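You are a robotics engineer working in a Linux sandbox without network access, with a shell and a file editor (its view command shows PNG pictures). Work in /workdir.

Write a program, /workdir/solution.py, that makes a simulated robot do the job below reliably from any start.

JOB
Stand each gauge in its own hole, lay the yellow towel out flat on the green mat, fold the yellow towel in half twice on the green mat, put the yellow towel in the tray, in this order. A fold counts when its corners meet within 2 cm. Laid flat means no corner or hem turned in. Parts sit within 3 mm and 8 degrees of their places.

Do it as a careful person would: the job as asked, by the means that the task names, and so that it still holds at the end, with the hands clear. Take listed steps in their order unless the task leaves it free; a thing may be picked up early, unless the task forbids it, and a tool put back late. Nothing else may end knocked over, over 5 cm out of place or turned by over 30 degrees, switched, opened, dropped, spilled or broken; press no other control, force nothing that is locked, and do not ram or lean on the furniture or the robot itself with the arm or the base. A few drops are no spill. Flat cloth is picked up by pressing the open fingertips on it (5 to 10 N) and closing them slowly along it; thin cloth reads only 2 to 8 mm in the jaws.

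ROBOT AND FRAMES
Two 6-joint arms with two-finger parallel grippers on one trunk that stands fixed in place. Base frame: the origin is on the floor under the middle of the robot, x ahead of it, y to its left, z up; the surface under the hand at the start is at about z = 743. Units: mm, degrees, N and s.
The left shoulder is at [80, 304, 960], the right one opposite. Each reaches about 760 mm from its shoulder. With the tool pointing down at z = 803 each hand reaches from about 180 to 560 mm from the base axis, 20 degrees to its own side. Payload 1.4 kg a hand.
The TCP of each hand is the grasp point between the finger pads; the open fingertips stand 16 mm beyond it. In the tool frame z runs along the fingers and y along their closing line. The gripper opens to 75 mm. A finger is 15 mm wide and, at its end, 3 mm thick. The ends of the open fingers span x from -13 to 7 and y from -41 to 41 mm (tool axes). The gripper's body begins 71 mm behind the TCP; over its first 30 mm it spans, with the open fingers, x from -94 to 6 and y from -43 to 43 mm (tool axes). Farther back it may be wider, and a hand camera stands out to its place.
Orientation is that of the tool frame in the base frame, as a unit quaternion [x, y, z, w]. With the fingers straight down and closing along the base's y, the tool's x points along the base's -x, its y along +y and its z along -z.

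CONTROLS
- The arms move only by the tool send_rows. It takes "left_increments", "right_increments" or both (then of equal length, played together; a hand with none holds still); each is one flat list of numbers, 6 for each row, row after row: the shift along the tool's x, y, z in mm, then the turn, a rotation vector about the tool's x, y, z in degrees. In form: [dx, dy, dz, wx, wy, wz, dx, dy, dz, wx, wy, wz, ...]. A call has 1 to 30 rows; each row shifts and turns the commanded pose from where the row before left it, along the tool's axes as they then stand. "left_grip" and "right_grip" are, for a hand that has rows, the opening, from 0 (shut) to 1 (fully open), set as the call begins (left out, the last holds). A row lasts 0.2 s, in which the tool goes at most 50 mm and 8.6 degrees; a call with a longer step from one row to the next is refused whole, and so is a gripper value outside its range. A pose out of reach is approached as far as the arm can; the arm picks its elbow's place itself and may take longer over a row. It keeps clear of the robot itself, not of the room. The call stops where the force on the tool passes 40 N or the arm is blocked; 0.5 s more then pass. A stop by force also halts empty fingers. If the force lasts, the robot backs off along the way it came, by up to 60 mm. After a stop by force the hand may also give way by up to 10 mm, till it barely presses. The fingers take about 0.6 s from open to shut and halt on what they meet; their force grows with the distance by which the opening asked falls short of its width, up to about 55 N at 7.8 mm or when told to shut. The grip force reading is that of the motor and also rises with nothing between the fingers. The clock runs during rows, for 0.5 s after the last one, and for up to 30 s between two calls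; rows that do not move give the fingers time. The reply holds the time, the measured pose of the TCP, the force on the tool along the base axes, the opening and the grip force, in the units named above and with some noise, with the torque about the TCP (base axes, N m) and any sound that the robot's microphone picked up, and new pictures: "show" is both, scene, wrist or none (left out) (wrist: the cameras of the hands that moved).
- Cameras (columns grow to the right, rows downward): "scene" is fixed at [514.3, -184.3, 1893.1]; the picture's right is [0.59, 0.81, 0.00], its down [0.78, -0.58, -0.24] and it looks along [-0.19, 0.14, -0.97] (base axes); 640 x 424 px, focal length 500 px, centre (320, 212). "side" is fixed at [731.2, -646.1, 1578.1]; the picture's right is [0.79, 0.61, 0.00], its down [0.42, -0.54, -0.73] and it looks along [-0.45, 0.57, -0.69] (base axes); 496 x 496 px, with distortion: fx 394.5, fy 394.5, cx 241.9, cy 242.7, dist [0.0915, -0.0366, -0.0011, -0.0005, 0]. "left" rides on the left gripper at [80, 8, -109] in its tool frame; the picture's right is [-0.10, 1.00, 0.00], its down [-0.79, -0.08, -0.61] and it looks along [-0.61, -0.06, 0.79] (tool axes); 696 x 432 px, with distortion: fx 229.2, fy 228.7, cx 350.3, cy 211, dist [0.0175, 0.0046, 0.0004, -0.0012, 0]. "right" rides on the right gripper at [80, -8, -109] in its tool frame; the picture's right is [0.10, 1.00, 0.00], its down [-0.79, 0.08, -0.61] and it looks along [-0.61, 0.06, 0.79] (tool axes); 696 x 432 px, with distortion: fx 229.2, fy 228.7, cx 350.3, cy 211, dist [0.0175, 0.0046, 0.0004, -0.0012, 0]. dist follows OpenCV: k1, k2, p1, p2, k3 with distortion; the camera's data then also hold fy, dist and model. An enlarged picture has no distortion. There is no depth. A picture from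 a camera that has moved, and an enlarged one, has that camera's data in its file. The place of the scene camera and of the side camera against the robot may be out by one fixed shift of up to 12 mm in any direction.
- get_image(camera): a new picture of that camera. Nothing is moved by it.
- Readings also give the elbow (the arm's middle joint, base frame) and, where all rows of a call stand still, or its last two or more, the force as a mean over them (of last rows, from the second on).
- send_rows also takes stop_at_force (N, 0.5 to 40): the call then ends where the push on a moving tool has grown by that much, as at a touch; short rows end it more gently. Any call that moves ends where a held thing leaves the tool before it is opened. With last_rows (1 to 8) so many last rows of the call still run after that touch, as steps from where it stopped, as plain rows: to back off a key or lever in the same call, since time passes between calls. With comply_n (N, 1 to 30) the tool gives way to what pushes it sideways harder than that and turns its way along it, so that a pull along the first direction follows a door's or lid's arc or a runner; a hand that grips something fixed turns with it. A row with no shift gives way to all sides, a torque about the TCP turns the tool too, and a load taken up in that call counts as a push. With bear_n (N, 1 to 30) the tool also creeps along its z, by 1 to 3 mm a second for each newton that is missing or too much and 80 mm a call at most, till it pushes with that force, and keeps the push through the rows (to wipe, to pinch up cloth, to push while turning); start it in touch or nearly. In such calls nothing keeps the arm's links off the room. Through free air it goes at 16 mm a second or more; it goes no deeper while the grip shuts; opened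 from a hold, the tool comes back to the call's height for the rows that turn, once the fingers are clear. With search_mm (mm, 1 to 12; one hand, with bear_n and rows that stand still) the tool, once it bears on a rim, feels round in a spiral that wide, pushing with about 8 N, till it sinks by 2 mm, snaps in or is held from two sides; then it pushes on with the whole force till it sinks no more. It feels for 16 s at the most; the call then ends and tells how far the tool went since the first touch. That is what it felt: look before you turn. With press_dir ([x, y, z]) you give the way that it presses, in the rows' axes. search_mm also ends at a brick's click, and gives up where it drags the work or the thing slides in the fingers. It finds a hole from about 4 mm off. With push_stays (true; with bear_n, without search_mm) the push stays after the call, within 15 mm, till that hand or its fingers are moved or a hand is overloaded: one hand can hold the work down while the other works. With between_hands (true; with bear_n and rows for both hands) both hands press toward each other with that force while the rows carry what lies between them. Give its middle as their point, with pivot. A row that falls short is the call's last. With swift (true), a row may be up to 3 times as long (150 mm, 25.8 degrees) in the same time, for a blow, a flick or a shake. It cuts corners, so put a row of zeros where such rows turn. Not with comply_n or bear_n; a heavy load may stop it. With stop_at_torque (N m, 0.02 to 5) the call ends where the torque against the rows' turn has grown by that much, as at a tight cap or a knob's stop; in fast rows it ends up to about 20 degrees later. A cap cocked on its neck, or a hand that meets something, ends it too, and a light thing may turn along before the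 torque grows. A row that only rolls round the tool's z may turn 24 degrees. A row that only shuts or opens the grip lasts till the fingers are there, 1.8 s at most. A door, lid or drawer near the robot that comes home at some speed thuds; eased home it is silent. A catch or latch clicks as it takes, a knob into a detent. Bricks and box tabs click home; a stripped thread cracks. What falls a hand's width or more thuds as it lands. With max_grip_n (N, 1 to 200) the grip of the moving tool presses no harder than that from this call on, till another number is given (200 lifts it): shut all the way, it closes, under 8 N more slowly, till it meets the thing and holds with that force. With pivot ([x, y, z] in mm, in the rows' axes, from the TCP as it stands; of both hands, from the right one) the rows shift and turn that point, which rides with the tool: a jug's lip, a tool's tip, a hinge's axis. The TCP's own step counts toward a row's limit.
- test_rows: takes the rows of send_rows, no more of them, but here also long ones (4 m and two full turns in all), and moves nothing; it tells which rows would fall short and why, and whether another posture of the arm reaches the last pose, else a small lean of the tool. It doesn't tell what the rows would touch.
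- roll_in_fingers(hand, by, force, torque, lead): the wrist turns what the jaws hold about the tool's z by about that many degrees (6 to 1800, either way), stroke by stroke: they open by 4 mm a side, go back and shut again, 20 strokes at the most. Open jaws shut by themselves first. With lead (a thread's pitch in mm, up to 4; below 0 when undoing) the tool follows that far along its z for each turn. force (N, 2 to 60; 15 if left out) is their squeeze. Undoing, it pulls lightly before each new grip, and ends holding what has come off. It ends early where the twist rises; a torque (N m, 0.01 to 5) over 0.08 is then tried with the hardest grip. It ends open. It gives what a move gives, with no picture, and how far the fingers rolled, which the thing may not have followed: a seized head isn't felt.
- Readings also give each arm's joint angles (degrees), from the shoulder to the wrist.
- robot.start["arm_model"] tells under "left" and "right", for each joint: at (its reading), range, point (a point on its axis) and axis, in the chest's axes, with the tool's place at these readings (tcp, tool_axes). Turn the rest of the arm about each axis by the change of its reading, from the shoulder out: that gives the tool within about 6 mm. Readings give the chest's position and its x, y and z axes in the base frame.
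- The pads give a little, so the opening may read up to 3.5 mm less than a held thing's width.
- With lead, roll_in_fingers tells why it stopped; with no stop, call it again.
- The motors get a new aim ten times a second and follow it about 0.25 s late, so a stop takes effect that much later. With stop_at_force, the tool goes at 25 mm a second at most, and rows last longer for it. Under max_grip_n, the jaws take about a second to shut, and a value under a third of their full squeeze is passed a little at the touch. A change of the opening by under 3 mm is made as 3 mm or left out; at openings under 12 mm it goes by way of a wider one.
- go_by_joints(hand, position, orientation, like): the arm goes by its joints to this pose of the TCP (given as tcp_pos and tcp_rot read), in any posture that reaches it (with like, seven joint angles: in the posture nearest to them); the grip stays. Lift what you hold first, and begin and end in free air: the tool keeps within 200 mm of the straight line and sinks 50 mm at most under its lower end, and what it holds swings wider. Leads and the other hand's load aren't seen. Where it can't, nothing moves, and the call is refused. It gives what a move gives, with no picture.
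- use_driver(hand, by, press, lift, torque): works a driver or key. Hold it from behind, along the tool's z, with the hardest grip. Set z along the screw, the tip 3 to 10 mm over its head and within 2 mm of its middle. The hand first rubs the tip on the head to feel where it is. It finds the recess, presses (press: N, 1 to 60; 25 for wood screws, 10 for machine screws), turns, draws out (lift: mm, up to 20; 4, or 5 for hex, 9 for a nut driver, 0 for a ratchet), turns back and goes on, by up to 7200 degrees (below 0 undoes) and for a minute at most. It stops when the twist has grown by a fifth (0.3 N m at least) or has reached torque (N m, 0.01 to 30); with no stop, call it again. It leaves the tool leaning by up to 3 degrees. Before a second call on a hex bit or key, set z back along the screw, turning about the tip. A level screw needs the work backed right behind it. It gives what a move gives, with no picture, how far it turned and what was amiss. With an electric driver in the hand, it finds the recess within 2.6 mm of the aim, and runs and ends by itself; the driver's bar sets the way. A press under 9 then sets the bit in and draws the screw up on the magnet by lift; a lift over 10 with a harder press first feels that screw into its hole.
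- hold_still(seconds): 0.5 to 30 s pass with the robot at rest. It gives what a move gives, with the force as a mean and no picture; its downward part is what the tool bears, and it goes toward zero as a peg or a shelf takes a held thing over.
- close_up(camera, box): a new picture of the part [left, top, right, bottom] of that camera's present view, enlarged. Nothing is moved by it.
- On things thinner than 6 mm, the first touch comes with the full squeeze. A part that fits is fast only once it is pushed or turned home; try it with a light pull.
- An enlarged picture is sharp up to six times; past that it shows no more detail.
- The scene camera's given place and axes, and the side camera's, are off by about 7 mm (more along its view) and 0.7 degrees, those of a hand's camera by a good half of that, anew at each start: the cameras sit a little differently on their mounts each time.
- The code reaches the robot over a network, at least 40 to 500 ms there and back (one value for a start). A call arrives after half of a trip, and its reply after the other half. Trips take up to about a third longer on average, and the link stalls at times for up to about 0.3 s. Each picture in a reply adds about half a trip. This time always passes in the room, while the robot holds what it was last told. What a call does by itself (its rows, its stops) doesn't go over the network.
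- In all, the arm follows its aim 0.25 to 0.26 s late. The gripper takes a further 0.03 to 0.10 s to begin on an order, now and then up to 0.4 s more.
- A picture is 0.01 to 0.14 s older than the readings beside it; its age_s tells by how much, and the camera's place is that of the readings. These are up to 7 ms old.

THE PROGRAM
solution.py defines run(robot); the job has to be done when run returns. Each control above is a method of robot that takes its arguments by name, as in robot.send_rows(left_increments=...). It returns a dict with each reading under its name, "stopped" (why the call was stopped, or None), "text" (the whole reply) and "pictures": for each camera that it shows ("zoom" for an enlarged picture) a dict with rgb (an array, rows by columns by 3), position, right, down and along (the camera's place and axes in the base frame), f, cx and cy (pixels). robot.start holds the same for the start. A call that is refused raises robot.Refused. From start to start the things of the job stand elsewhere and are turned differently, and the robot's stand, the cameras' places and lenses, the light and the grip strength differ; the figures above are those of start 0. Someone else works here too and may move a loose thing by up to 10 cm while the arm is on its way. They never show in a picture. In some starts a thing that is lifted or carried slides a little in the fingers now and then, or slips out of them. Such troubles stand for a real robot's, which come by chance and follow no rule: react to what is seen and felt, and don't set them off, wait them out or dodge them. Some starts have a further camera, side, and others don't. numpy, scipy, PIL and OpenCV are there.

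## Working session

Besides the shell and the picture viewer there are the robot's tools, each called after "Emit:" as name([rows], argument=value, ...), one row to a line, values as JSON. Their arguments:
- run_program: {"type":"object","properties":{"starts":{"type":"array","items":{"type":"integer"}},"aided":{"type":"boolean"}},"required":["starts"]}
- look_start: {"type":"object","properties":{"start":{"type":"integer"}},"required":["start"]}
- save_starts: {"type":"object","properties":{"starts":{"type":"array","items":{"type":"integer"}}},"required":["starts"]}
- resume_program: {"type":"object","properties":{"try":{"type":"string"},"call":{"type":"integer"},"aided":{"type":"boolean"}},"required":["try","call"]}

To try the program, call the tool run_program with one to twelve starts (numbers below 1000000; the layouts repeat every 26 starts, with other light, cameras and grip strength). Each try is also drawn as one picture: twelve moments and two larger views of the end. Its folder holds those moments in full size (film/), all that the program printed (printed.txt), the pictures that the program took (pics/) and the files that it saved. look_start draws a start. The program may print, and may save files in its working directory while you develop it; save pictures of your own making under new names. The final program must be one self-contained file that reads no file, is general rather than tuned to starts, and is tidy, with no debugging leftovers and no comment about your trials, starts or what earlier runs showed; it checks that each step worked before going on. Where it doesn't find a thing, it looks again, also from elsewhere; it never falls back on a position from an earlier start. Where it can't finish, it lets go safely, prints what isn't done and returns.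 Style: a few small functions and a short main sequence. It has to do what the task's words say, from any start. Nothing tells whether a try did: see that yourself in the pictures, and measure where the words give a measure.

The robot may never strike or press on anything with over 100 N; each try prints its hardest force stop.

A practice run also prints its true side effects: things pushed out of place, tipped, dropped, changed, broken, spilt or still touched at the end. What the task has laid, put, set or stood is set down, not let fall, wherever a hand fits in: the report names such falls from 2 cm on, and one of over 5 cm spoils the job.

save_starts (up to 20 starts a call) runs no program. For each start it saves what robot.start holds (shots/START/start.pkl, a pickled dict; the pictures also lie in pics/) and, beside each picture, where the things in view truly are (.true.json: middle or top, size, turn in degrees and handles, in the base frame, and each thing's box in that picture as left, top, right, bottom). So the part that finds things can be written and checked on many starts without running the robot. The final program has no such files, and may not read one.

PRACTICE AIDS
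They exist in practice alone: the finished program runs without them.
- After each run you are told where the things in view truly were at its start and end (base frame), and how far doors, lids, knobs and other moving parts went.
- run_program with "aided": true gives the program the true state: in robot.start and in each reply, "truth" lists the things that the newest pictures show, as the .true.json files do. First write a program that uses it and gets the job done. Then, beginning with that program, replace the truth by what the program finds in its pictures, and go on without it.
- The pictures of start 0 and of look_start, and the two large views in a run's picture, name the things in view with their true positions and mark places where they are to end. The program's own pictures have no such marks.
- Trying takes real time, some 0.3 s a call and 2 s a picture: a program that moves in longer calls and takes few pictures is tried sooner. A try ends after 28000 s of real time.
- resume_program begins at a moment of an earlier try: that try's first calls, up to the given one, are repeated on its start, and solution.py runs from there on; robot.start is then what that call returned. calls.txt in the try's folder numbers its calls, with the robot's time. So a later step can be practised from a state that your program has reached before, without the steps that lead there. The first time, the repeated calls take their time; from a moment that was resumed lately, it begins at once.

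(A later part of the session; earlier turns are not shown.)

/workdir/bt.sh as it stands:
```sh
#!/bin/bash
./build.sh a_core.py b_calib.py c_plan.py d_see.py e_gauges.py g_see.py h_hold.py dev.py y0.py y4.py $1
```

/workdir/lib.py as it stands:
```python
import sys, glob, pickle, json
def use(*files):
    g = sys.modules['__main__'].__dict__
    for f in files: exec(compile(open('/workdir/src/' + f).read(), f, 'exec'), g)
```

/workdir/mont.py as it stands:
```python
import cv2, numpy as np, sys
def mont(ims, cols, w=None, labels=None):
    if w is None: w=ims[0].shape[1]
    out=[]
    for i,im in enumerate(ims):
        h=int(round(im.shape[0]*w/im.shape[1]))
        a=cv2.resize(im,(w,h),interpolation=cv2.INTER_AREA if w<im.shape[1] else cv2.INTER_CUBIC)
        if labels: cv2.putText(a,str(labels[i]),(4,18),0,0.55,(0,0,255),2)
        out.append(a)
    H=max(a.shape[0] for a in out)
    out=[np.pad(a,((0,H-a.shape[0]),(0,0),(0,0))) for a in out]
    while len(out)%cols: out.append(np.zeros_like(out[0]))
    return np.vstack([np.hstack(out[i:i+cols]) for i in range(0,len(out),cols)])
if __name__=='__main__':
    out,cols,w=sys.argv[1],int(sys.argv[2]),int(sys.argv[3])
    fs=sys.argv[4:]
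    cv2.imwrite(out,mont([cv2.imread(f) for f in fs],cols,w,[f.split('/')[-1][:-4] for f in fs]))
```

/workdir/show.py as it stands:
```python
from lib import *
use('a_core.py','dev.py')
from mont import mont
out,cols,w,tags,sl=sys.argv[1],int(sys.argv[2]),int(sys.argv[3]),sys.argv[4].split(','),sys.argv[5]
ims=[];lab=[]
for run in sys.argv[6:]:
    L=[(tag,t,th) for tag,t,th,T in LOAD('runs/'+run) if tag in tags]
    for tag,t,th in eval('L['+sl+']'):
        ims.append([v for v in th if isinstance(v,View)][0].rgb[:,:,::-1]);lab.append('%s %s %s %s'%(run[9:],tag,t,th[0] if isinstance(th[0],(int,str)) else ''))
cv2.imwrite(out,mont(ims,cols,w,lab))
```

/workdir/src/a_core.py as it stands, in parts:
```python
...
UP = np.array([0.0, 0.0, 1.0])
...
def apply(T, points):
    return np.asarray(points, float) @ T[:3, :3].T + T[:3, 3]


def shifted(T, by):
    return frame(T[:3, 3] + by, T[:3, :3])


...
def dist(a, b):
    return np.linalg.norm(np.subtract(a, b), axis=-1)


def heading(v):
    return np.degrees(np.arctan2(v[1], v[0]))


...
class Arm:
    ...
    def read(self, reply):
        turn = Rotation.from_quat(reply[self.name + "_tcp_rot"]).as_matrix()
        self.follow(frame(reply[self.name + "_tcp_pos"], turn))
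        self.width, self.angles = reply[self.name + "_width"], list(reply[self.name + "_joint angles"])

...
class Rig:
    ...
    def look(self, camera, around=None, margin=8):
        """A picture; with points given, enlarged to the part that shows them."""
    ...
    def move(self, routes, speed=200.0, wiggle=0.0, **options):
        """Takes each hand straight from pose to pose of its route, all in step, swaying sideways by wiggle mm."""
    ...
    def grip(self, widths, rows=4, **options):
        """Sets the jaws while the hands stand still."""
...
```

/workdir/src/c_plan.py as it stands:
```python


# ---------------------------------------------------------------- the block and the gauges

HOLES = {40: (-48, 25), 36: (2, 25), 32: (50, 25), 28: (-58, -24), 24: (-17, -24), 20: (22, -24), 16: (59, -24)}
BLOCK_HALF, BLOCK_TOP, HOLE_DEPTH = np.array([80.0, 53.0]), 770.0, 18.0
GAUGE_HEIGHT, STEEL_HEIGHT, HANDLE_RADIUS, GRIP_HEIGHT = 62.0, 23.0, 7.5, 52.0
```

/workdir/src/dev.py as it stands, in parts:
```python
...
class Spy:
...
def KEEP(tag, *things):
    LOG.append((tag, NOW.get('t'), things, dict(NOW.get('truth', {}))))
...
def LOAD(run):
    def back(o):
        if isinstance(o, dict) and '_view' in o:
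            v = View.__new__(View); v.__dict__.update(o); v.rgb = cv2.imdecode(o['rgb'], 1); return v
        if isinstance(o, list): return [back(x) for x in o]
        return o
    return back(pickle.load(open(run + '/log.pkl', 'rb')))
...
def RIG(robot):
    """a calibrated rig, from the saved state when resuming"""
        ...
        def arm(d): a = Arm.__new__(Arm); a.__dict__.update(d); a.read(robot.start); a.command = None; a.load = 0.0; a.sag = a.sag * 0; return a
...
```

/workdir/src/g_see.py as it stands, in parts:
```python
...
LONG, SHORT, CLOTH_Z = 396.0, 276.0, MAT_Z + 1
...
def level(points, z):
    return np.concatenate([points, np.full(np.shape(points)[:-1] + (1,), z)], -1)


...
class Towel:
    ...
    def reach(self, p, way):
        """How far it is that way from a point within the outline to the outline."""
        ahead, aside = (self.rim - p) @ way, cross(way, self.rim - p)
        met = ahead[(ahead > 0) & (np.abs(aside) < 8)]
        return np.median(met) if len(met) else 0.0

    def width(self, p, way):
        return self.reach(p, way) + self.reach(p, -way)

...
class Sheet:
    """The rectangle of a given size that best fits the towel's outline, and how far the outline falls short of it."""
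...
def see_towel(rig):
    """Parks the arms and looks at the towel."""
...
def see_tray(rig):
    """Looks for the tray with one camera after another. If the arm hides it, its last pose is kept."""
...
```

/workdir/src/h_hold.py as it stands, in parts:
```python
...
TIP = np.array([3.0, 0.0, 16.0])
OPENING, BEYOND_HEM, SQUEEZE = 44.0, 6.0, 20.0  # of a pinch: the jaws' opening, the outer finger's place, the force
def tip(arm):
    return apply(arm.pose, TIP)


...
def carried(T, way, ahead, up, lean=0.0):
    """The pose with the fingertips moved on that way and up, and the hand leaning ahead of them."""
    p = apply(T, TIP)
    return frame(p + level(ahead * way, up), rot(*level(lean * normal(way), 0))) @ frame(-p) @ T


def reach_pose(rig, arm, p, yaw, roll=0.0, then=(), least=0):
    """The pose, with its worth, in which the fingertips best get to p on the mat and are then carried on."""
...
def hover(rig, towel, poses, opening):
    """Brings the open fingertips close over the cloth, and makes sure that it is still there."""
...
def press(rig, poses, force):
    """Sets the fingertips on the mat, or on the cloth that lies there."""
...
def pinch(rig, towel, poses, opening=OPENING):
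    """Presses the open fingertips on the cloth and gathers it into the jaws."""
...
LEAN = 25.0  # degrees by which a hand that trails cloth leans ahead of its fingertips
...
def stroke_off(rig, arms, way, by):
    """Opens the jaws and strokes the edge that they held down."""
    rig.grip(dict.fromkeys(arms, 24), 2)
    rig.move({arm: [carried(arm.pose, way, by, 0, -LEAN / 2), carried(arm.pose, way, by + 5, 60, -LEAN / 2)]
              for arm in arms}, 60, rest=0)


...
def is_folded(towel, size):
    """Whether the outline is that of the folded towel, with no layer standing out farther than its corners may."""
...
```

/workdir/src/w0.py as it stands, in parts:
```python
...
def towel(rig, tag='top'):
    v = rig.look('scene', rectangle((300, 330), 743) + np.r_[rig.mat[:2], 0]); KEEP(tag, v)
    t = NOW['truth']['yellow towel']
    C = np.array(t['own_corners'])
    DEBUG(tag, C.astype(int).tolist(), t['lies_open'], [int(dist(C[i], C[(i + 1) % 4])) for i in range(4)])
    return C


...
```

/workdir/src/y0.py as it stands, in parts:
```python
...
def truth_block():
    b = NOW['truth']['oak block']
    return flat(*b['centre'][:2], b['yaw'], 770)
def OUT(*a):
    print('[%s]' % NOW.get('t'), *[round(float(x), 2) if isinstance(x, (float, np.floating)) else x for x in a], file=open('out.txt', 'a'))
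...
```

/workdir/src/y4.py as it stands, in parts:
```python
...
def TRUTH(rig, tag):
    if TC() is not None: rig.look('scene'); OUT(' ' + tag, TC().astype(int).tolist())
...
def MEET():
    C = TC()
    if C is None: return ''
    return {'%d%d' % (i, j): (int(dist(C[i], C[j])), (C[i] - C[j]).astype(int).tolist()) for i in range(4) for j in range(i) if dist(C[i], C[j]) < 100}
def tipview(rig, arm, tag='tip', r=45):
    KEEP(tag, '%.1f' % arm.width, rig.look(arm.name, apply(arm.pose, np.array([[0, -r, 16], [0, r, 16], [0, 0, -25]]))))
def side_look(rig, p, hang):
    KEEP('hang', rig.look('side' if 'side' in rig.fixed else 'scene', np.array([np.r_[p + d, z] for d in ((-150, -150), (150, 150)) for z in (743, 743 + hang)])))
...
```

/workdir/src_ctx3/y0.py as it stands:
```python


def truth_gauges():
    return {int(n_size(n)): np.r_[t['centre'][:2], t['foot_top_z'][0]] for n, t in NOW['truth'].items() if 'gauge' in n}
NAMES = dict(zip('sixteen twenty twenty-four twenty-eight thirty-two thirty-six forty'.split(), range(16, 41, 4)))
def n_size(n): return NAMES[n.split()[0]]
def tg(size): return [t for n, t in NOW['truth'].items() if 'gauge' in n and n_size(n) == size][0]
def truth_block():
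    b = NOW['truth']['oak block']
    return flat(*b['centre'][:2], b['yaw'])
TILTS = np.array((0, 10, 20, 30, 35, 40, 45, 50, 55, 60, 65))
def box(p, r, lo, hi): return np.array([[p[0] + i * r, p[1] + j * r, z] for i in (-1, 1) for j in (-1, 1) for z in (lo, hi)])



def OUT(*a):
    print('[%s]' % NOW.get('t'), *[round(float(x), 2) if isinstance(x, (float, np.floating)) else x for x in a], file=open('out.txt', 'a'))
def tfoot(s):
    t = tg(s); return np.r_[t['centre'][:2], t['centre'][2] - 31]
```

```bash
cd /workdir && grep -A12 "DONE fold 1" runs/054_start4/out.txt | cut -c1-200 | head -12; cat > src/z11.py <<'E'

def POP():
    L = open('/workdir/queue.txt').read().splitlines(); open('/workdir/queue.txt', 'w').write('\n'.join(L[1:]))
    OUT('PARAMS', L[0]); return eval('dict(%s)' % L[0])
def snap(rig, towel, arm, tag):
    TRUTH(rig, tag); OUT('   w', arm.width, tip(arm)); tipview(rig, arm, 'mid', 70)
    side_look(rig, towel.middle, 60)
def main(robot):
    P = POP(); rig = RIG(robot); rig.block = truth_block(); rig.tray = None
    see_tray(rig); towel = see_towel(rig); arm = rig.right
    sheet = Sheet(towel, (SHORT / 2, LONG)); way = -sheet.axes[1]
    half, opening = towel.width(sheet.middle, way) / 2, P.get('opening', 60)
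    hang, end = half - opening / 2, sheet.middle[1] + 140
    start = end - hang - 45
    course = [(0, 15, 0), (0, hang + 25, 0), (start, hang + 25, 0), (start + 20, hang - 3, 0), (start + 60, hang - 20, 0), (end - hang / 2 + 15, hang / 2, LEAN / 2), (end, 10, LEAN)]
    def pose(p): return max((reach_pose(rig, arm, p, heading(way) + turn, then=[(way, *step) for step in course[1:]]) for turn in (90, -90)), key=first)[1]
    T = pose(sheet.middle + P.get('aside', 0) * sheet.axes[0])
    if P.get('pre'):
        U = shifted(T, level((-69 + P['pre'] - P.get('aside', 0)) * sheet.axes[0], 0))
        pinch(rig, towel, {arm: U}, P.get('wide', 75)); snap(rig, towel, arm, 'pre')
        rig.grip({arm: opening}, 3)
        rig.move({arm: [shifted(U, 20 * UP), shifted(T, 20 * UP)]}, 60); snap(rig, towel, arm, 'opened')
        press(rig, {arm: T}, P.get('press', 3.0))
        rig.grip({arm: 0}, 8, max_grip_n=SQUEEZE); arm.load = 0
    else:
        pinch(rig, towel, {arm: T}, opening)
    snap(rig, towel, arm, 'pinched')
    if P.get('hard'):
        rig.grip({arm: 0}, 4, max_grip_n=200); OUT('hard', arm.width)
    route = [carried(T, way, *step) for step in course]
    rig.move({arm: [shifted(T, 5 * UP)]}, 20, rest=4); OUT('up5', arm.width)
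    rig.move({arm: route[:3]}, 80, rest=4)
    TRUTH(rig, 'hanging'); OUT(' tips', tip(arm), arm.width); side_look(rig, tip(arm)[:2], 220)
    rig.move({arm: route[3:]}, 70)
    stroke_off(rig, [arm], way, opening / 2 + 20)
    is_folded(see_towel(rig), (SHORT / 2, LONG / 2))
E
./bt.sh z11.py; cat > queue.txt <<'E'
pre=18, hard=1
pre=18, hard=1
pre=18, hard=1
E
sed -n '90,94p' runs/054_start5/calls.txt
```

```text
[248 488s] DONE fold 1
[248 488s] FOLD right 6.0 -1.49
[256 507s]  pinch right 12.2 [ 1.5 -1.2] [ 0.8 -0.9  0.9] tilt 0
[257 507s]  pinched [[467, 155, 756], [462, 157, 744], [455, -195, 748], [456, -192, 748]]
[257 507s]  tips [array([395.8, -20.1, 743.9])]
[261 513s]  hanging [[472, 75, 786], [462, 71, 780], [442, 67, 775], [439, 60, 787]]
[261 513s]  tips [array([397.4,  72.3, 959.9])] [4.2]
[263 519s]  laid [[464, 33, 754], [456, 36, 744], [435, 37, 744], [427, 10, 744]]
[268 527s] TOWEL 0.27 0.27 [[465, 25, 753], [455, 32, 744], [435, 37, 744], [427, 10, 744]] [15, 20, 28, 41]
[268 527s]  sheet [391 -70] -1 short [0 0 3 0] blunt [0 2 5 3] off -2 8 true in [200 152   0  85] z [0 0 9 0]
[268 527s] FOLDED (138.0, 198.0) [1.5 1.8 4.8 5.7] {'10': (15, [-10, 7, -9]), '20': (33, [-30, 12, -9]), '21': (20, [-20, 5, 0]), '30': (41, [-38, -15, -9]), '31': (35, [-28, -22, 0]), '32': (28, [-8,
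[268 527s] DONE fold 2
90 186.8 s send_rows
91 187.1 s close_up
92 187.4 s close_up
93 193.2 s send_rows
94 195.3 s send_rows
```

Emit:
resume_program(try="054_start5", call=90, aided=true)

```text
start 5: the program ran to its end; ended at 255 s after 41 calls; force stops 0; side effects: none; picture: runs/055_start5/film.png
truly, at the start (base frame, mm): oak block middle [611.0, 345.0, 755.0], turned 42.0 degrees; sixteen millimetre gauge middle [448.0, 433.0, 771.0], turned -42.0 degrees; twenty millimetre gauge middle [328.0, 221.0, 771.0], turned 70.0 degrees; twenty-four millimetre gauge middle [300.0, 270.0, 771.0], turned -142.0 degrees; twenty-eight millimetre gauge middle [396.0, 407.0, 771.0], turned -97.0 degrees; thirty-two millimetre gauge middle [401.0, 265.0, 771.0], turned -100.0 degrees; thirty-six millimetre gauge middle [371.0, 339.0, 771.0], turned 86.0 degrees; forty millimetre gauge middle [374.0, 499.0, 771.0], turned -69.0 degrees; yellow towel middle [331.0, -192.0, 763.0], its own corners [[317.0, -240.0, 744.0], [427.0, -219.0, 773.0], [438.0, -172.0, 744.0], [235.0, -97.0, 743.0]], 27% lying open; green mat top [505.0, -50.0, 743.0], turned -90.0 degrees; tray top [420.0, -435.0, 744.0], turned -90.0 degrees; tray middle [420.0, -435.0, 755.0], turned -90.0 degrees
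truly, at the end (base frame, mm): oak block middle [611.0, 345.0, 755.0], turned 42.0 degrees; sixteen millimetre gauge middle [448.0, 433.0, 771.0], turned -42.0 degrees; twenty millimetre gauge middle [328.0, 221.0, 771.0], turned 70.0 degrees; twenty-four millimetre gauge middle [300.0, 270.0, 771.0], turned -142.0 degrees; twenty-eight millimetre gauge middle [396.0, 407.0, 771.0], turned -97.0 degrees; thirty-two millimetre gauge middle [401.0, 265.0, 771.0], turned -100.0 degrees; thirty-six millimetre gauge middle [371.0, 339.0, 771.0], turned 86.0 degrees; forty millimetre gauge middle [374.0, 499.0, 771.0], turned -69.0 degrees; yellow towel middle [389.0, -71.0, 751.0], its own corners [[405.0, 21.0, 744.0], [397.0, 3.0, 744.0], [460.0, 37.0, 751.0], [441.0, 32.0, 744.0]], 28% lying open; green mat top [505.0, -50.0, 743.0], turned -90.0 degrees; tray top [420.0, -435.0, 744.0], turned -90.0 degrees; tray middle [420.0, -435.0, 755.0], turned -90.0 degrees
real 105 cpu 1
```

```bash
cd /workdir && cut -c1-170 runs/055_start5/out.txt | tail -18; python3 show.py v/a.png 4 380 mid,hang,towel 1: 055_start5
```

```text
[None] PARAMS pre=18, hard=1
[1 0s] tray scene 0.7 [ 418.6 -434.1] 0.0 err [-1.4  0.9]
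[6 191s] TOWEL 0.51 0.51 [[460, -215, 744], [461, -217, 745], [464, 172, 753], [460, 174, 753]] [2, 389, 4, 389]
[14 210s]  pinch right 5.1 [-0.3 -0.7] [5.4 2.8 3.6] tilt 25
[15 210s]  pre [[437, -203, 744], [435, -202, 746], [436, 156, 752], [431, 159, 754]]
[15 210s]    w 5.1 [352.6 -17.8 746.6]
[20 216s]  opened [[437, -203, 744], [435, -202, 746], [436, 161, 752], [431, 165, 754]]
[20 216s]    w 59.8 [398.  -18.9 763.9]
[28 228s]  pinched [[432, -185, 744], [431, -174, 746], [436, 161, 752], [431, 165, 754]]
[28 228s]    w 3.7 [401.5 -17.2 746.7]
[31 231s] hard 3.3
[32 233s] up5 3.3
[34 239s]  hanging [[424, 54, 764], [414, 63, 782], [462, 78, 752], [447, 37, 744]]
[34 239s]  tips [399.2  75.4 936.1] 3.3
[41 254s] TOWEL 0.28 0.28 [[405, 21, 744], [397, 3, 744], [460, 37, 751], [441, 32, 744]] [19, 71, 20, 37]
[41 254s]  sheet [395 -61] 2 short [-7 -2  3 -2] blunt [4 9 9 1] off -3 19 true in [167 161   2  75] z [0 0 7 0]
[41 254s] FOLDED (138.0, 198.0) [ 3.8  3.4 12.3 16.1] {'10': (19, [-8, -18, 0]), '20': (57, [55, 16, 7]), '21': (71, [63, 34, 7]), '30': (37, [36, 11, 0]), '31': (52, [44
```

View /workdir/v/a.png

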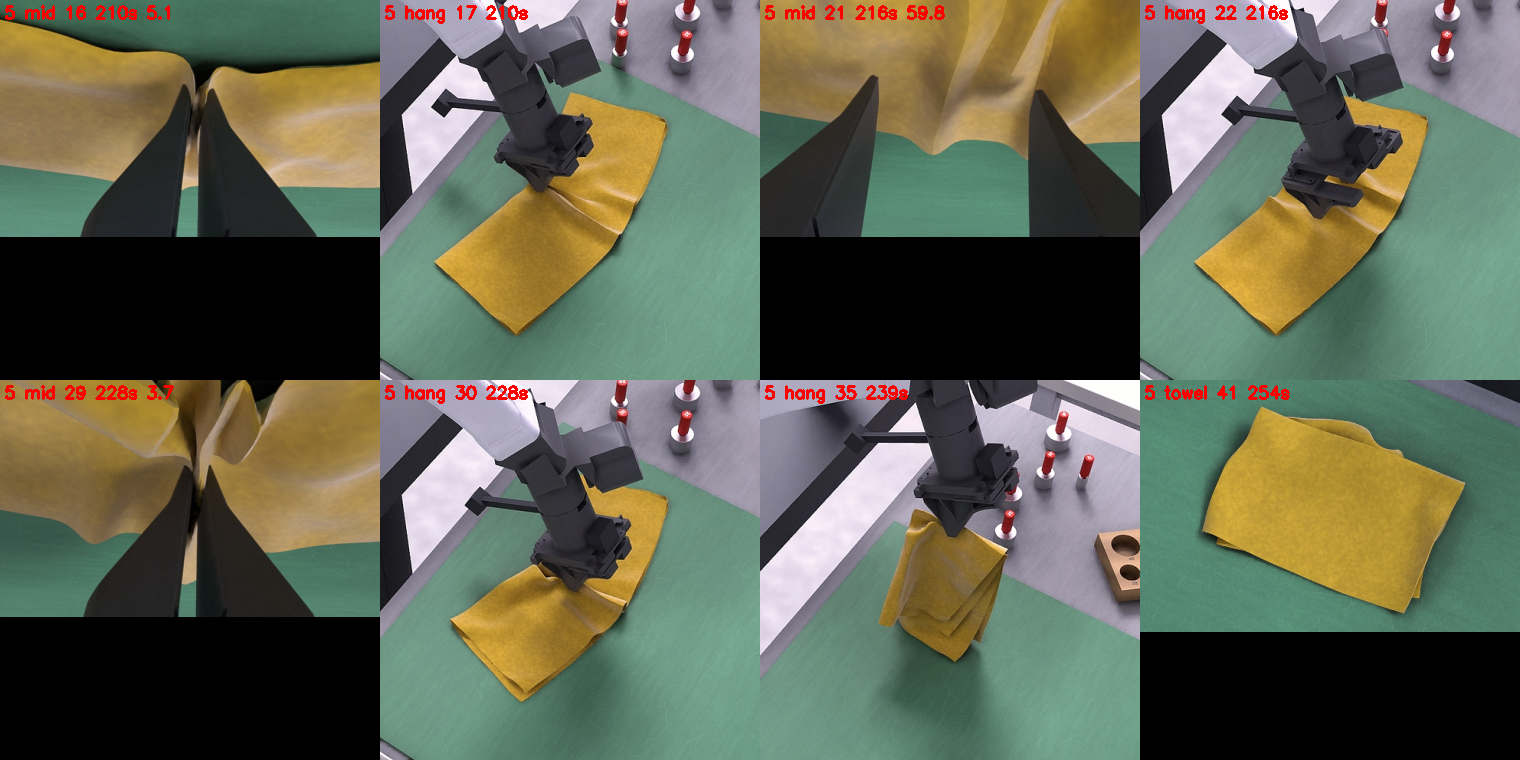

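```bash
cd /workdir && for f in runs/04[3-9]*/out.txt; do grep -E "FOLD1|FOLD2" $f | sed -E "s/^\[[^]]*\] /${f:5:12} /" | cut -c1-230; done; grep -h "sheet" runs/054_start{3,5,7,8}/out.txt | grep -B1 -A0 "true in" | cut -c1-150 | head -30
```

```text
[110 250s]  sheet [461 -23] 2 short [14 39  6 12] blunt [ 1  8  4 10] off -29 1 true in [14 43  5 11] z [ 3 38  0  0]
[129 300s]  sheet [463 -32] 4 short [ 9 13  5 11] blunt [3 0 9 8] off -12 2 true in [ 8 14  6 10] z [0 6 0 0]
[143 328s]  sheet [463 -34] 4 short [10 14 16 11] blunt [3 0 0 9] off -14 1 true in [ 9 15 17 11] z [0 6 0 0]
[186 412s]  sheet [460 -29] 4 short [2 2 1 2] blunt [4 1 4 7] off -2 3 true in [1 2 1 1] z [0 0 0 0]
[208 461s]  sheet [397 -36] 3 short [-2  3  3  0] blunt [2 1 3 2] off -2 4 true in [95  4  4 94] z [1 1 9 9]
[228 506s]  sheet [392 -51] 6 short [30  2  7  4] blunt [6 3 0 5] off -25 15 true in [138 173   7  38] z [1 1 0 0]
[284 648s]  sheet [488 -50] -85 short [18  3 45  2] blunt [20  3  0  5] off -43 1 true in [28  3 43  4] z [27  3 10  2]
[302 690s]  sheet [490 -45] -84 short [16  4 36  2] blunt [13  2  1  4] off -33 2 true in [25  3 36  5] z [26  3  1  9]
[69 140s]  sheet [420 -20] 0 short [6 5 6 5] blunt [3 9 4 6] off -5 3 true in [5 6 7 4] z [0 0 3 0]
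[92 187s]  sheet [398 -21] 0 short [-1  4  7 -2] blunt [2 3 6 2] off -5 3 true in [96  5  6 93] z [0 1 9 9]
[112 229s]  sheet [399 -60] 0 short [ 29   6   4 -18] blunt [12  2  4  7] off -24 33 true in [128 159   5   8] z [ 0  0  0 10]
[216 456s]  sheet [427 -13] 1 short [ 0  8 10  4] blunt [ 4  7 10  4] off -7 3 true in [ 5 10 13  3] z [13  9 12  0]
[238 502s]  sheet [397 -14] 0 short [-3  3  6 -2] blunt [3 2 6 2] off -5 3 true in [94  4  6 99] z [ 0  0  5 16]
[258 544s]  sheet [397 -48] 21 short [  9  31   9 -13] blunt [12  3  0  1] off -24 34 true in [155 125   8  45] z [0 0 4 4]
[73 138s]  sheet [455   1] 0 short [7 6 7 8] blunt [ 3  5  0 13] off -8 5 true in [ 6  7  8 13] z [4 0 0 0]
[87 161s]  sheet [456   1] -1 short [ 6  7  7 41] blunt [ 3  5  0 10] off -31 0 true in [ 5  8  9 46] z [4 0 0 0]
[101 184s]  sheet [446   6] 2 short [8 5 5 2] blunt [3 5 0 9] off -8 5 true in [7 6 6 2] z [3 0 0 0]
[123 228s]  sheet [399   5] 2 short [-4  3  2 -2] blunt [2 3 3 1] off -4 5 true in [93  5  6 96] z [ 0  0 11 10]
[143 268s]  sheet [396 -57] 8 short [ 3  0  3 -5] blunt [0 3 9 1] off -3 22 true in [194 166   4  55] z [0 0 0 0]
[166 310s]  sheet [ 464 -339] -3 short [ 0  3 -1  7] blunt [3 0 1 4] off -5 11 true in [157   5  59 202] z [1 1 1 1]
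[44 74s]  sheet [471 -47] -82 short [ 4  6 28 14] blunt [0 2 6 7] off -24 3 true in [ 4  5 35 15] z [0 0 0 0]
[82 162s]  sheet [422 -25] 1 short [2 9 5 7] blunt [ 5 10  3  5] off -6 3 true in [ 3 12  5  8] z [0 0 5 0]
[104 205s]  sheet [398 -29] 1 short [-1  4  6 -1] blunt [2 4 5 2] off -4 3 true in [98  3  6 94] z [ 2  0 11  7]
[124 249s]  sheet [392 -67] 5 short [37  5 -4  9] blunt [19  5  6  1] off -27 50 true in [163 154  17  60] z [ 0  0  0 16]
[183 378s]  sheet [438 -36] 89 short [ 9  7 11  4] blunt [13  4 12  3] off -8 5 true in [13  7 14  4] z [ 9 13 15  0]
[201 414s]  sheet [445 -41] 89 short [11  7 11  4] blunt [15  3 13  4] off -8 3 true in [14  7 14  4] z [ 7  9 15  0]
[219 449s]  sheet [453 -50] 89 short [14  6 11  5] blunt [14  3 12  4] off -9 2 true in [17  6 14  5] z [ 7  7 15  0]
[237 480s]  sheet [456 -55] 88 short [20  8 12  6] blunt [11  3 12  4] off -14 3 true in [24  8 15  6] z [ 7  8 15  0]
[277 564s]  sheet [442 -16] 4 short [ 0  6 17  1] blunt [ 2  3 10  2] off -12 3 true in [ 4  7 18  0] z [13  0  9  7]
[290 585s]  sheet [442 -16] 4 short [ 0  6 50  1] blunt [2 3 5 1] off -35 3 true in [ 4  7 51  1] z [13  0  8  9]sed: -e expression #1, char 26: unknown option to 's'
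sed: -e expression #1, char 26: unknown option to 's'
sed: -e expression #1, char 26: unknown option to 's'
sed: -e expression #1, char 26: unknown option to 's'
sed: -e expression #1, char 26: unknown option to 's'
sed: -e expression #1, char 26: unknown option to 's'
sed: -e expression #1, char 26: unknown option to 's'
sed: -e expression #1, char 28: unknown option to 's'
sed: -e expression #1, char 28: unknown option to 's'
sed: -e expression #1, char 26: unknown option to 's'
sed: -e expression #1, char 26: unknown option to 's'
sed: -e expression #1, char 26: unknown option to 's'
sed: -e expression #1, char 26: unknown option to 's'
sed: -e expression #1, char 26: unknown option to 's'
sed: -e expression #1, char 26: unknown option to 's'
sed: -e expression #1, char 26: unknown option to 's'
sed: -e expression #1, char 26: unknown option to 's'
```

```bash
cd /workdir && python3 - <<'E'
from lib import *
use('a_core.py','dev.py')
from mont import mont
ims=[];lab=[]
for run in ['047_start6','048_start10','048_start3','048_start6']:
    L=LOAD('runs/'+run)
    idx=[i for i,l in enumerate(L) if l[0]=='fold']
    i=idx[2]
    prev=[j for j in range(i) if L[j][0]=='towel'][-1]
    nxt=[j for j in range(i,len(L)) if L[j][0]=='towel'][0]
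    for j in (prev,i,nxt):
        tag,t,th,T=L[j]
        ims.append([v for v in th if isinstance(v,View)][0].rgb[:,:,::-1]);lab.append('%s %s %s'%(run,tag,t))
cv2.imwrite('v/a.png',mont(ims,3,420,lab))
E
```

```text
(no output)
```

View /workdir/v/a.png

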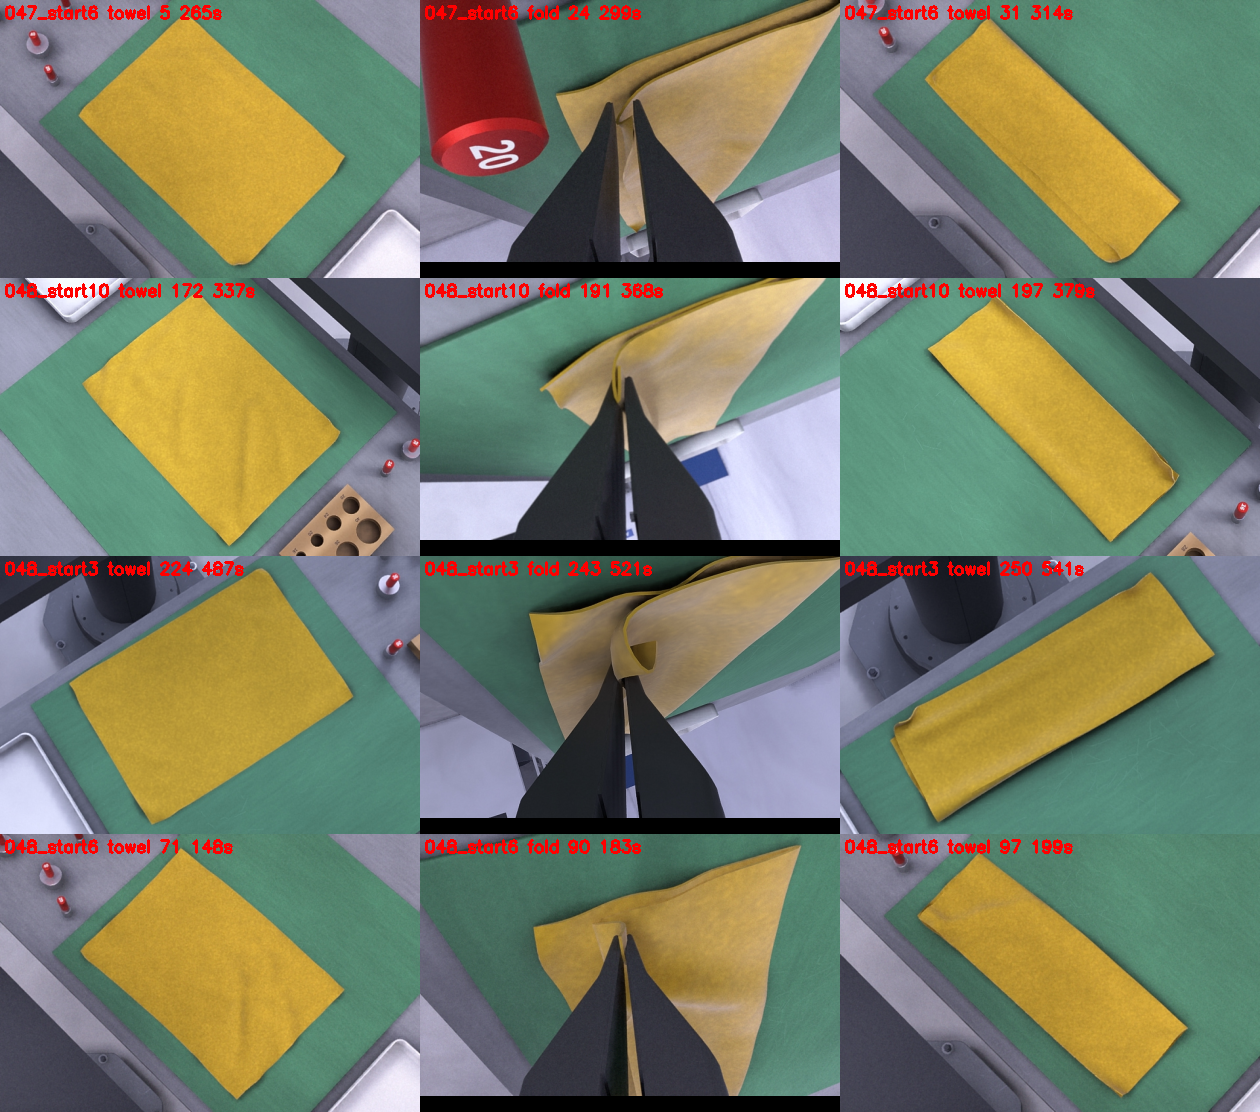

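```bash
cd /workdir && for f in runs/04[6-9]*/out.txt; do grep -B12 -E "FOLD2" $f | grep -E "FOLD1|pinched|carried|TOWEL 0.[23]|tips" | cut -c1-170 | tail -4; echo "-- $f"; done;  python3 - <<'E'
from lib import *
use('a_core.py','dev.py')
from mont import mont
ims=[];lab=[]
for run in ['047_start6','048_start10','048_start3','048_start6','049_start6']:
    L=LOAD('runs/'+run)
    print([l[0] for l in L][-12:])
    tw=[i for i,l in enumerate(L) if l[0]=='towel']
    fo=[i for i,l in enumerate(L) if l[0]=='fold']
    i=[k for k in fo if L[k-1][0]!='fold' or 1]
    # last fold before the 2nd-last towel
    k=max(j for j in fo if j<tw[-2]) if any(l[0]=='tray' for l in L[tw[-2]:]) else fo[-1]
    nxt=[j for j in tw if j>k][0]
    for j in (k,nxt):
        tag,t,th,T=L[j]
        ims.append([v for v in th if isinstance(v,View)][0].rgb[:,:,::-1]);lab.append('%s %s %s'%(run,tag,t))
cv2.imwrite('v/a.png',mont(ims,4,380,lab))
E
```

```text
[33 327s]  pinched [[310, 109, 744], [291, 93, 751], [326, -292, 748], [323, -281, 750]]
[36 337s]  carried [[310, 109, 744], [291, 93, 752], [308, 67, 752], [344, 39, 757]]
[36 337s]  tips [array([369.8,  89.8, 759.3])]
[43 351s] TOWEL 0.24 0.25 [[292, 88, 744], [275, 72, 750], [290, 50, 753], [374, -25, 763]] [24, 26, 113, 140]
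-- runs/046_start6/out.txt
[42 338s]  pinched [[322, 116, 745], [337, 118, 765], [323, -261, 749], [310, -257, 756]]
[46 349s]  carried [[320, -186, 768], [334, -200, 789], [317, -253, 748], [309, -254, 755]]
[46 349s]  tips [(array([ 367.7, -208.4,  755.1]), array([0.3, 0.5, 0.1]), np.float64(53.7), 5.5)]
[52 358s] TOWEL 0.26 0.27 [[309, -233, 759], [318, -248, 751], [317, -253, 746], [309, -255, 754]] [19, 7, 11, 22]
-- runs/047_start6/out.txt
-- runs/048_start0/out.txt
-- runs/048_start1/out.txt
[208 400s]  pinched [[298, -261, 745], [305, -262, 762], [317, 114, 779], [322, 127, 755]]
[212 410s]  carried [[298, -260, 746], [300, -261, 758], [307, -217, 785], [313, -205, 773]]
[212 410s]  tips [(array([ 355.5, -224.2,  757.2]), array([-1.4, -0.7,  2.2]), 53.5, -12.5, 5.0)]
[218 419s] TOWEL 0.26 0.26 [[298, -261, 744], [295, -262, 748], [304, -265, 747], [303, -255, 756]] [5, 9, 13, 14]
-- runs/048_start10/out.txt
-- runs/048_start11/out.txt
-- runs/048_start2/out.txt
[262 566s]  pinched [[342, 142, 786], [354, 150, 768], [318, -216, 744], [312, -197, 766]]
[266 577s]  carried [[322, -183, 801], [332, -176, 790], [318, -216, 744], [313, -197, 766]]
[266 577s]  tips [(array([ 363.8, -176.4,  756.4]), array([0.9, 0.7, 1.4]), 53.4, -26.0, 3.4)]
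[272 591s] TOWEL 0.25 0.26 [[311, -223, 754], [307, -205, 759], [318, -216, 744], [297, -204, 756]] [19, 21, 27, 23]
-- runs/048_start3/out.txt
[217 407s]  pinched [[373, 152, 755], [397, 127, 767], [367, -214, 749], [333, -220, 753]]
[221 416s]  carried [[338, -165, 772], [361, -192, 775], [371, -217, 748], [334, -220, 753]]
[221 416s]  tips [(array([ 379.2, -185.9,  754.2]), array([-2.9,  1. , -0.8]), 53.1, -25.75, 5.7)]
[227 424s] TOWEL 0.24 0.25 [[325, -208, 768], [367, -210, 752], [374, -218, 748], [333, -220, 752]] [44, 11, 41, 21]
-- runs/048_start4/out.txt
-- runs/048_start5/out.txt
[109 223s]  pinched [[296, -260, 744], [298, -260, 760], [290, 129, 756], [288, 126, 744]]
[113 235s]  carried [[298, -254, 744], [298, -252, 759], [326, -169, 770], [326, -167, 759]]
[113 235s]  tips [(array([ 350.7, -210.5,  756. ]), array([ 0.1, -0.4,  1. ]), 56.7, -12.0, 4.0)]
[119 244s] TOWEL 0.26 0.27 [[298, -254, 744], [294, -252, 754], [291, -251, 759], [295, -242, 762]] [10, 5, 10, 21]
-- runs/048_start6/out.txt
-- runs/048_start7/out.txt
-- runs/048_start9/out.txt
[47 232s]  pinched [[291, -255, 744], [299, -256, 761], [320, 120, 765], [302, 126, 766]]
[52 243s]  carried [[292, -250, 744], [298, -247, 760], [311, -195, 769], [343, -173, 783]]
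[52 243s]  tips [(array([ 349.6, -208.7,  755.7]), array([0.3, 1. , 0.7]), 55.5, -14.25, 4.0)]
[59 253s] TOWEL 0.26 0.27 [[292, -250, 744], [292, -247, 753], [312, -254, 749], [287, -230, 757]] [9, 21, 35, 24]
-- runs/049_start6/out.txt
['hem', 'fold', 'hem', 'fold', 'towel', 'hem', 'fold', 'fold', 'tray', 'hang', 'hang', 'towel']
['towel', 'hem', 'fold', 'hem', 'fold', 'towel', 'hem', 'fold', 'fold', 'tray', 'tray', 'tray']
['hem', 'fold', 'hem', 'fold', 'towel', 'hem', 'fold', 'fold', 'tray', 'hang', 'hang', 'towel']
['hem', 'fold', 'hem', 'fold', 'towel', 'hem', 'fold', 'fold', 'tray', 'hang', 'hang', 'towel']
['mid', 'mid', 'mid', 'mid', 'towel', 'hem', 'fold', 'hem', 'mid', 'mid', 'mid', 'towel']
```

View /workdir/v/a.png

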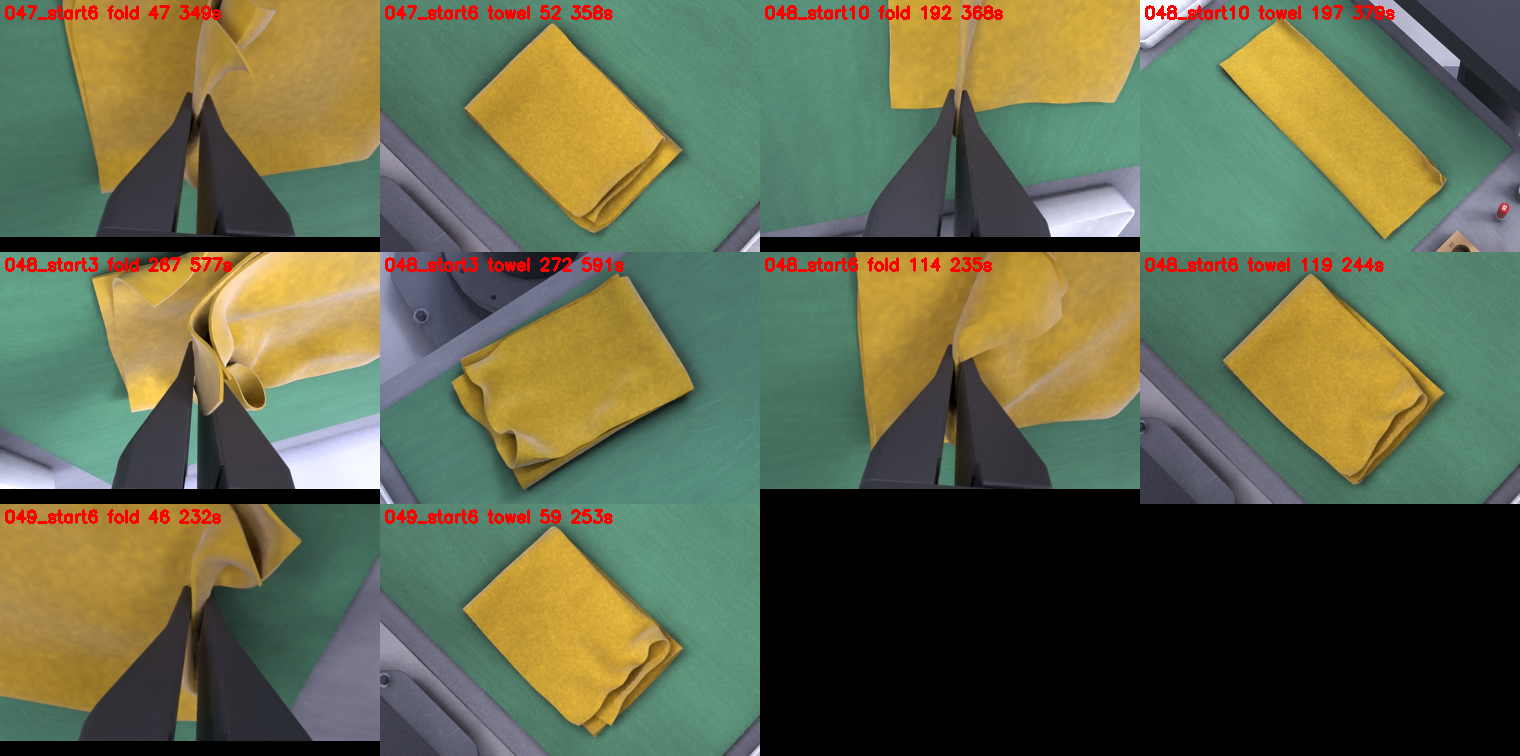

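```bash
cd /workdir && grep -n -A24 "^def pinch_hems" src/h_hold_ctx8.txt; grep -n -A22 "^def see_hem" src/h_hold_ctx8.txt; grep -n -A12 "^def pinch_poses" src/h_hold_ctx8.txt; grep -n "^LOW\|^EXTRA" src/*.py src/*.txt; grep -h "FOLD \|pinch " runs/048_start{10,3,6}/out.txt | tail -12 | cut -c1-150
```

```text
110:def pinch_hems(rig, towel, poses, inward, opening):
111-    """Pinches the hems where the hands' cameras see them. Gives the poses, and how much cloth each hand took."""
112-    hover(rig, towel, poses, opening)
113-    hems = {arm: apply(T, TIP)[:2] - (opening / 2 - BEYOND_HEM) * inward for arm, T in poses.items()}
114-    off = {arm: see_hem(rig, arm, hems[arm], -inward) for arm in poses}
115-    poses = {arm: carried(T, inward, -off[arm], 0) for arm, T in poses.items()}
116-    touched = pinch(rig, poses)
117-    for a in poses: tipview(rig, a, 'fold', r=70)
118-    return poses, {arm: (touched[arm] - hems[arm]) @ inward + off[arm] + opening / 2 for arm in poses}
119-
120-
121-def lift(rig, arms, by, speed=120):
122-    for arm in arms:
123-        arm.load = 0.0
124-    rig.move({arm: [above(arm, arm.pose, arm.at[2] + by)] for arm in arms}, speed, rest=0)
125-
126-
127-def release(rig, arms):
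128-    rig.grip(dict.fromkeys(arms, 40), 2)
129-    lift(rig, arms, 70)
130-
131-
132-def put_down(rig):
133-    """After any trouble: lowers onto the mat whatever cloth is still held, and takes the hands off it."""
134-    for arm in rig.arms:
97:def see_hem(rig, arm, p, outward):
98-    """How far beyond p the hand's camera sees the towel end; 0 if it can't tell."""
99-    ahead, aside = np.arange(-30, 30, 0.5), np.array(sorted(range(-60, 61, 4), key=abs))
100-    points = level(p + ahead[:, None] * outward + aside[:, None, None] * normal(outward), CLOTH_Z)
101-    view = rig.look(arm.name, points.reshape(-1, 3))
102-    colours, pixels = Colours(view.rgb), view.pixels(points)
103-    cloth, mat = [sample(mask * 1.0, pixels) > 0.5 for mask in (colours.yellow, colours.green)]
104-    ends = cloth[:, :-7] & ~cloth[:, 1:-6] & mat[:, 7:] & view.shows(pixels[:, 7:])
105-    found = [ahead[np.flatnonzero(line)[-1]] for line in ends if line.any()][:10]
106-    KEEP('hem', view); OUT('  hem', arm.name, np.array(found))
107-    return np.median(found) if len(found) > 3 else 0.0
108-
109-
110-def pinch_hems(rig, towel, poses, inward, opening):
111-    """Pinches the hems where the hands' cameras see them. Gives the poses, and how much cloth each hand took."""
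112-    hover(rig, towel, poses, opening)
113-    hems = {arm: apply(T, TIP)[:2] - (opening / 2 - BEYOND_HEM) * inward for arm, T in poses.items()}
114-    off = {arm: see_hem(rig, arm, hems[arm], -inward) for arm in poses}
115-    poses = {arm: carried(T, inward, -off[arm], 0) for arm, T in poses.items()}
116-    touched = pinch(rig, poses)
117-    for a in poses: tipview(rig, a, 'fold', r=70)
118-    return poses, {arm: (touched[arm] - hems[arm]) @ inward + off[arm] + opening / 2 for arm in poses}
119-
54:def pinch_poses(rig, arm, hem, inward, opening=OPENING, then=(), stiff=12):
55-    """Poses for a pinch at the hem, the outer finger a little lower and beyond it; each with its worth."""
56-    p, options = hem + (opening / 2 - BEYOND_HEM) * inward, []
57-    for way, turn in product((1, -1), (0, 15, -15, 30, -30)):
58-        worth, T = reach_pose(rig, arm, p, heading(inward) + 90 * way + turn, 3.0 * way, then)
59-        options.append((worth - abs(turn) / stiff, T, way))
60-    return [option for option in options if option[0] > -6]
61-
62-
63-def hover(rig, towel, poses, opening):
64-    """Brings the open fingertips close over the cloth, and makes sure that it is still there."""
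65-    rig.swing({arm: above(arm, T, T[2, 3] + 85) for arm, T in poses.items()}, grips=dict.fromkeys(poses, opening), rest=1)
66-    rig.move({arm: [shifted(T, 20 * UP)] for arm, T in poses.items()}, 100, rest=1)
src/z7.py:2:LOW, LEAN, TAUT, INBOARD, DEEP, ASIDE = 12, 20, 2, 18, 60, 10
src/z7.py:3:EXTRA = {1: 12, 2: 8}
src/z9.py:39:LOW, LEAN, TAUT, INBOARD, DEEP, ASIDE = 12, 25, 2, 18, 60, 10
[260 566s]  pinch right 3.4 [1.  0.5] [ 1.7 -6.7  4.5] tilt 25
[281 612s]  pinch right 6.8 [-2.8 -0.5] [-3.5 10.1  2.2] tilt 3
[33 61s]  pinch left 2.2 [-0.3  1.2] [ 4.7 -6.4 -1.8] tilt 3
[33 61s]  pinch right 3.5 [-0.1 -0.3] [-3.9 10.1 -1.6] tilt 3
[59 122s]  pinch left 3.0 [ 2.2 -1. ] [-0.3 -2.9  0.9] tilt 10
[59 122s]  pinch right 2.0 [-1.2 -0.6] [ 7.8  2.  -1.6] tilt 3
[71 148s] FOLD 7.75 [-1. -0.] [('left', -89), ('right', -89)]
[81 172s]  pinch left 2.0 [-1.2  1.6] [-1.3  2.3 -0.7] tilt 10
[81 172s]  pinch right 2.5 [-1.6 -1.2] [-7.9 -0.5 -2.5] tilt 3
[97 199s] FOLD 6.88 [ 0. -1.] [('right', 2)]
[107 223s]  pinch right 5.8 [-0.7 -2.8] [ 0.4 -6.7  0.6] tilt 5
[128 264s]  pinch right 11.0 [-0.5 -0.3] [ 0.2  9.3 -0.8] tilt 3
```

```bash
cd /workdir && cat > src/z12.py <<'E'

def POP():
    L = open('/workdir/queue.txt').read().splitlines(); open('/workdir/queue.txt', 'w').write('\n'.join(L[1:]))
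    OUT('PARAMS', L[0]); return eval('dict(%s)' % L[0])
def snap(rig, arm, tag, side=0):
    TRUTH(rig, tag); OUT('   w', arm.width, tip(arm)); tipview(rig, arm, 'mid', 70)
    if side: KEEP('mid', rig.look('side' if 'side' in rig.fixed else 'scene', tip(arm) + np.array([(a, b, c) for a in (-80, 80) for b in (-80, 80) for c in (-side, 20)])))
def main(robot):
    P = POP(); rig = RIG(robot); rig.block = truth_block(); rig.tray = None
    see_tray(rig); towel = see_towel(rig)
    sheet = Sheet(towel, (SHORT / 2, LONG)); OUT('before', MEET())
    opening, beyond, lean = P.get('opening', 34), P.get('beyond', 8), P.get('lean', 25)
    taken = opening - beyond
    middle = sheet.middle + P.get('aside', 8) * sheet.axes[0]
    def plan(arm, way, turn):
        hem, far = middle - towel.reach(middle, -way) * way, middle + towel.reach(middle, way) * way
        flap = dist(hem, far) / 2 - taken
        short = P.get('short', 15)
        course = [(0, 12, 0), (flap / 2, flap / 2, 0), (flap - 10, flap - 15, lean / 2), (flap + 25, flap - 25 - short, lean), (2 * flap - 30 - short, 30, lean), (2 * flap + P.get('extra', 0), P.get('low', 10), lean)]
        worth, T = reach_pose(rig, arm, hem + taken * way, heading(way) + turn, 3.0 * np.sign(turn), then=[(way, *step) for step in course[1:]])
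        return worth, arm, way, T, course
    worth, arm, way, T, course = max((plan(arm, side * sheet.axes[1], turn) for arm in rig.arms for side in (1, -1) for turn in (90, -90)), key=first)
    OUT('plan', worth, arm.name, way, heading(-T[:, 0]), int(np.degrees(np.arccos(-T[2, 2]))))
    U = carried(T, way, -opening / 2, 0)
    hover(rig, towel, {arm: U}, opening); press(rig, {arm: U}, P.get('force', 7.0)); OUT('touch', tip(arm) - apply(U, TIP))
    rig.move({arm: [carried(T, way, P.get('lead', 6), -2)]}, P.get('speed', 40), pressing=True, grips={arm: 0}, max_grip_n=SQUEEZE, rest=5)
    arm.load = 0; OUT('closed', arm.width, tip(arm) - apply(T, TIP))
    snap(rig, arm, 'pinched')
    route = [carried(T, way, *step) for step in course]
    rig.move({arm: route[:3]}, 100); snap(rig, arm, 'apex', 180)
    rig.move({arm: route[3:]}, 80); snap(rig, arm, 'laid', 20)
    stroke_off(rig, [arm], way, taken + 10)
    is_folded(see_towel(rig), (SHORT / 2, LONG / 2))
E
./bt.sh z12.py; cat > queue.txt <<'E'
opening=34
opening=34
opening=34
E
cat > f2.py <<'E'
import sys,re,glob
for n in sys.argv[1:]:
  for r in sorted(glob.glob('runs/%s_*'%n)):
    o=[]
    for l in open(r+'/out.txt'):
        l=re.sub(r'^\[[^]]*\] +','',l.strip())
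        if l.startswith(('tray','sheet','TOWEL 0.5')): continue
        if l.startswith(('FOLDED','before')):
            d=eval(l[l.index('{'):]); l=l[:l.index('{')].replace('(138.0, 198.0) ','')+'max %d xy %d'%(max(v[0] for v in d.values()),max((v[1][0]**2+v[1][1]**2)**.5 for v in d.values()))
        if l.startswith('TOWEL'): l='end '+l[l.index('[['):l.index(']]')+2]
        o.append(re.sub(r'\s+',' ',l).replace(', ',','))
    print(r[5:],' | '.join(o))
E
```

```text
(no output)
```

Emit:
resume_program(try="054_start5", call=90, aided=true)

```text
start 5: the program ran to its end; ended at 233 s after 30 calls; force stops 0; side effects: none; picture: runs/056_start5/film.png
truly, at the start (base frame, mm): oak block middle [611.0, 345.0, 755.0], turned 42.0 degrees; sixteen millimetre gauge middle [448.0, 433.0, 771.0], turned -42.0 degrees; twenty millimetre gauge middle [328.0, 221.0, 771.0], turned 70.0 degrees; twenty-four millimetre gauge middle [300.0, 270.0, 771.0], turned -142.0 degrees; twenty-eight millimetre gauge middle [396.0, 407.0, 771.0], turned -97.0 degrees; thirty-two millimetre gauge middle [401.0, 265.0, 771.0], turned -100.0 degrees; thirty-six millimetre gauge middle [371.0, 339.0, 771.0], turned 86.0 degrees; forty millimetre gauge middle [374.0, 499.0, 771.0], turned -69.0 degrees; yellow towel middle [331.0, -192.0, 763.0], its own corners [[317.0, -240.0, 744.0], [427.0, -219.0, 773.0], [438.0, -172.0, 744.0], [235.0, -97.0, 743.0]], 27% lying open; green mat top [505.0, -50.0, 743.0], turned -90.0 degrees; tray top [420.0, -435.0, 744.0], turned -90.0 degrees; tray middle [420.0, -435.0, 755.0], turned -90.0 degrees
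truly, at the end (base frame, mm): oak block middle [611.0, 345.0, 755.0], turned 42.0 degrees; sixteen millimetre gauge middle [448.0, 433.0, 771.0], turned -42.0 degrees; twenty millimetre gauge middle [328.0, 221.0, 771.0], turned 70.0 degrees; twenty-four millimetre gauge middle [300.0, 270.0, 771.0], turned -142.0 degrees; twenty-eight millimetre gauge middle [396.0, 407.0, 771.0], turned -97.0 degrees; thirty-two millimetre gauge middle [401.0, 265.0, 771.0], turned -100.0 degrees; thirty-six millimetre gauge middle [371.0, 339.0, 771.0], turned 86.0 degrees; forty millimetre gauge middle [374.0, 499.0, 771.0], turned -69.0 degrees; yellow towel middle [399.0, -118.0, 748.0], its own corners [[459.0, -204.0, 744.0], [461.0, -198.0, 745.0], [455.0, -224.0, 744.0], [456.0, -211.0, 746.0]], 28% lying open; green mat top [505.0, -50.0, 743.0], turned -90.0 degrees; tray top [420.0, -435.0, 744.0], turned -90.0 degrees; tray middle [420.0, -435.0, 755.0], turned -90.0 degrees
real 108 cpu 1
```

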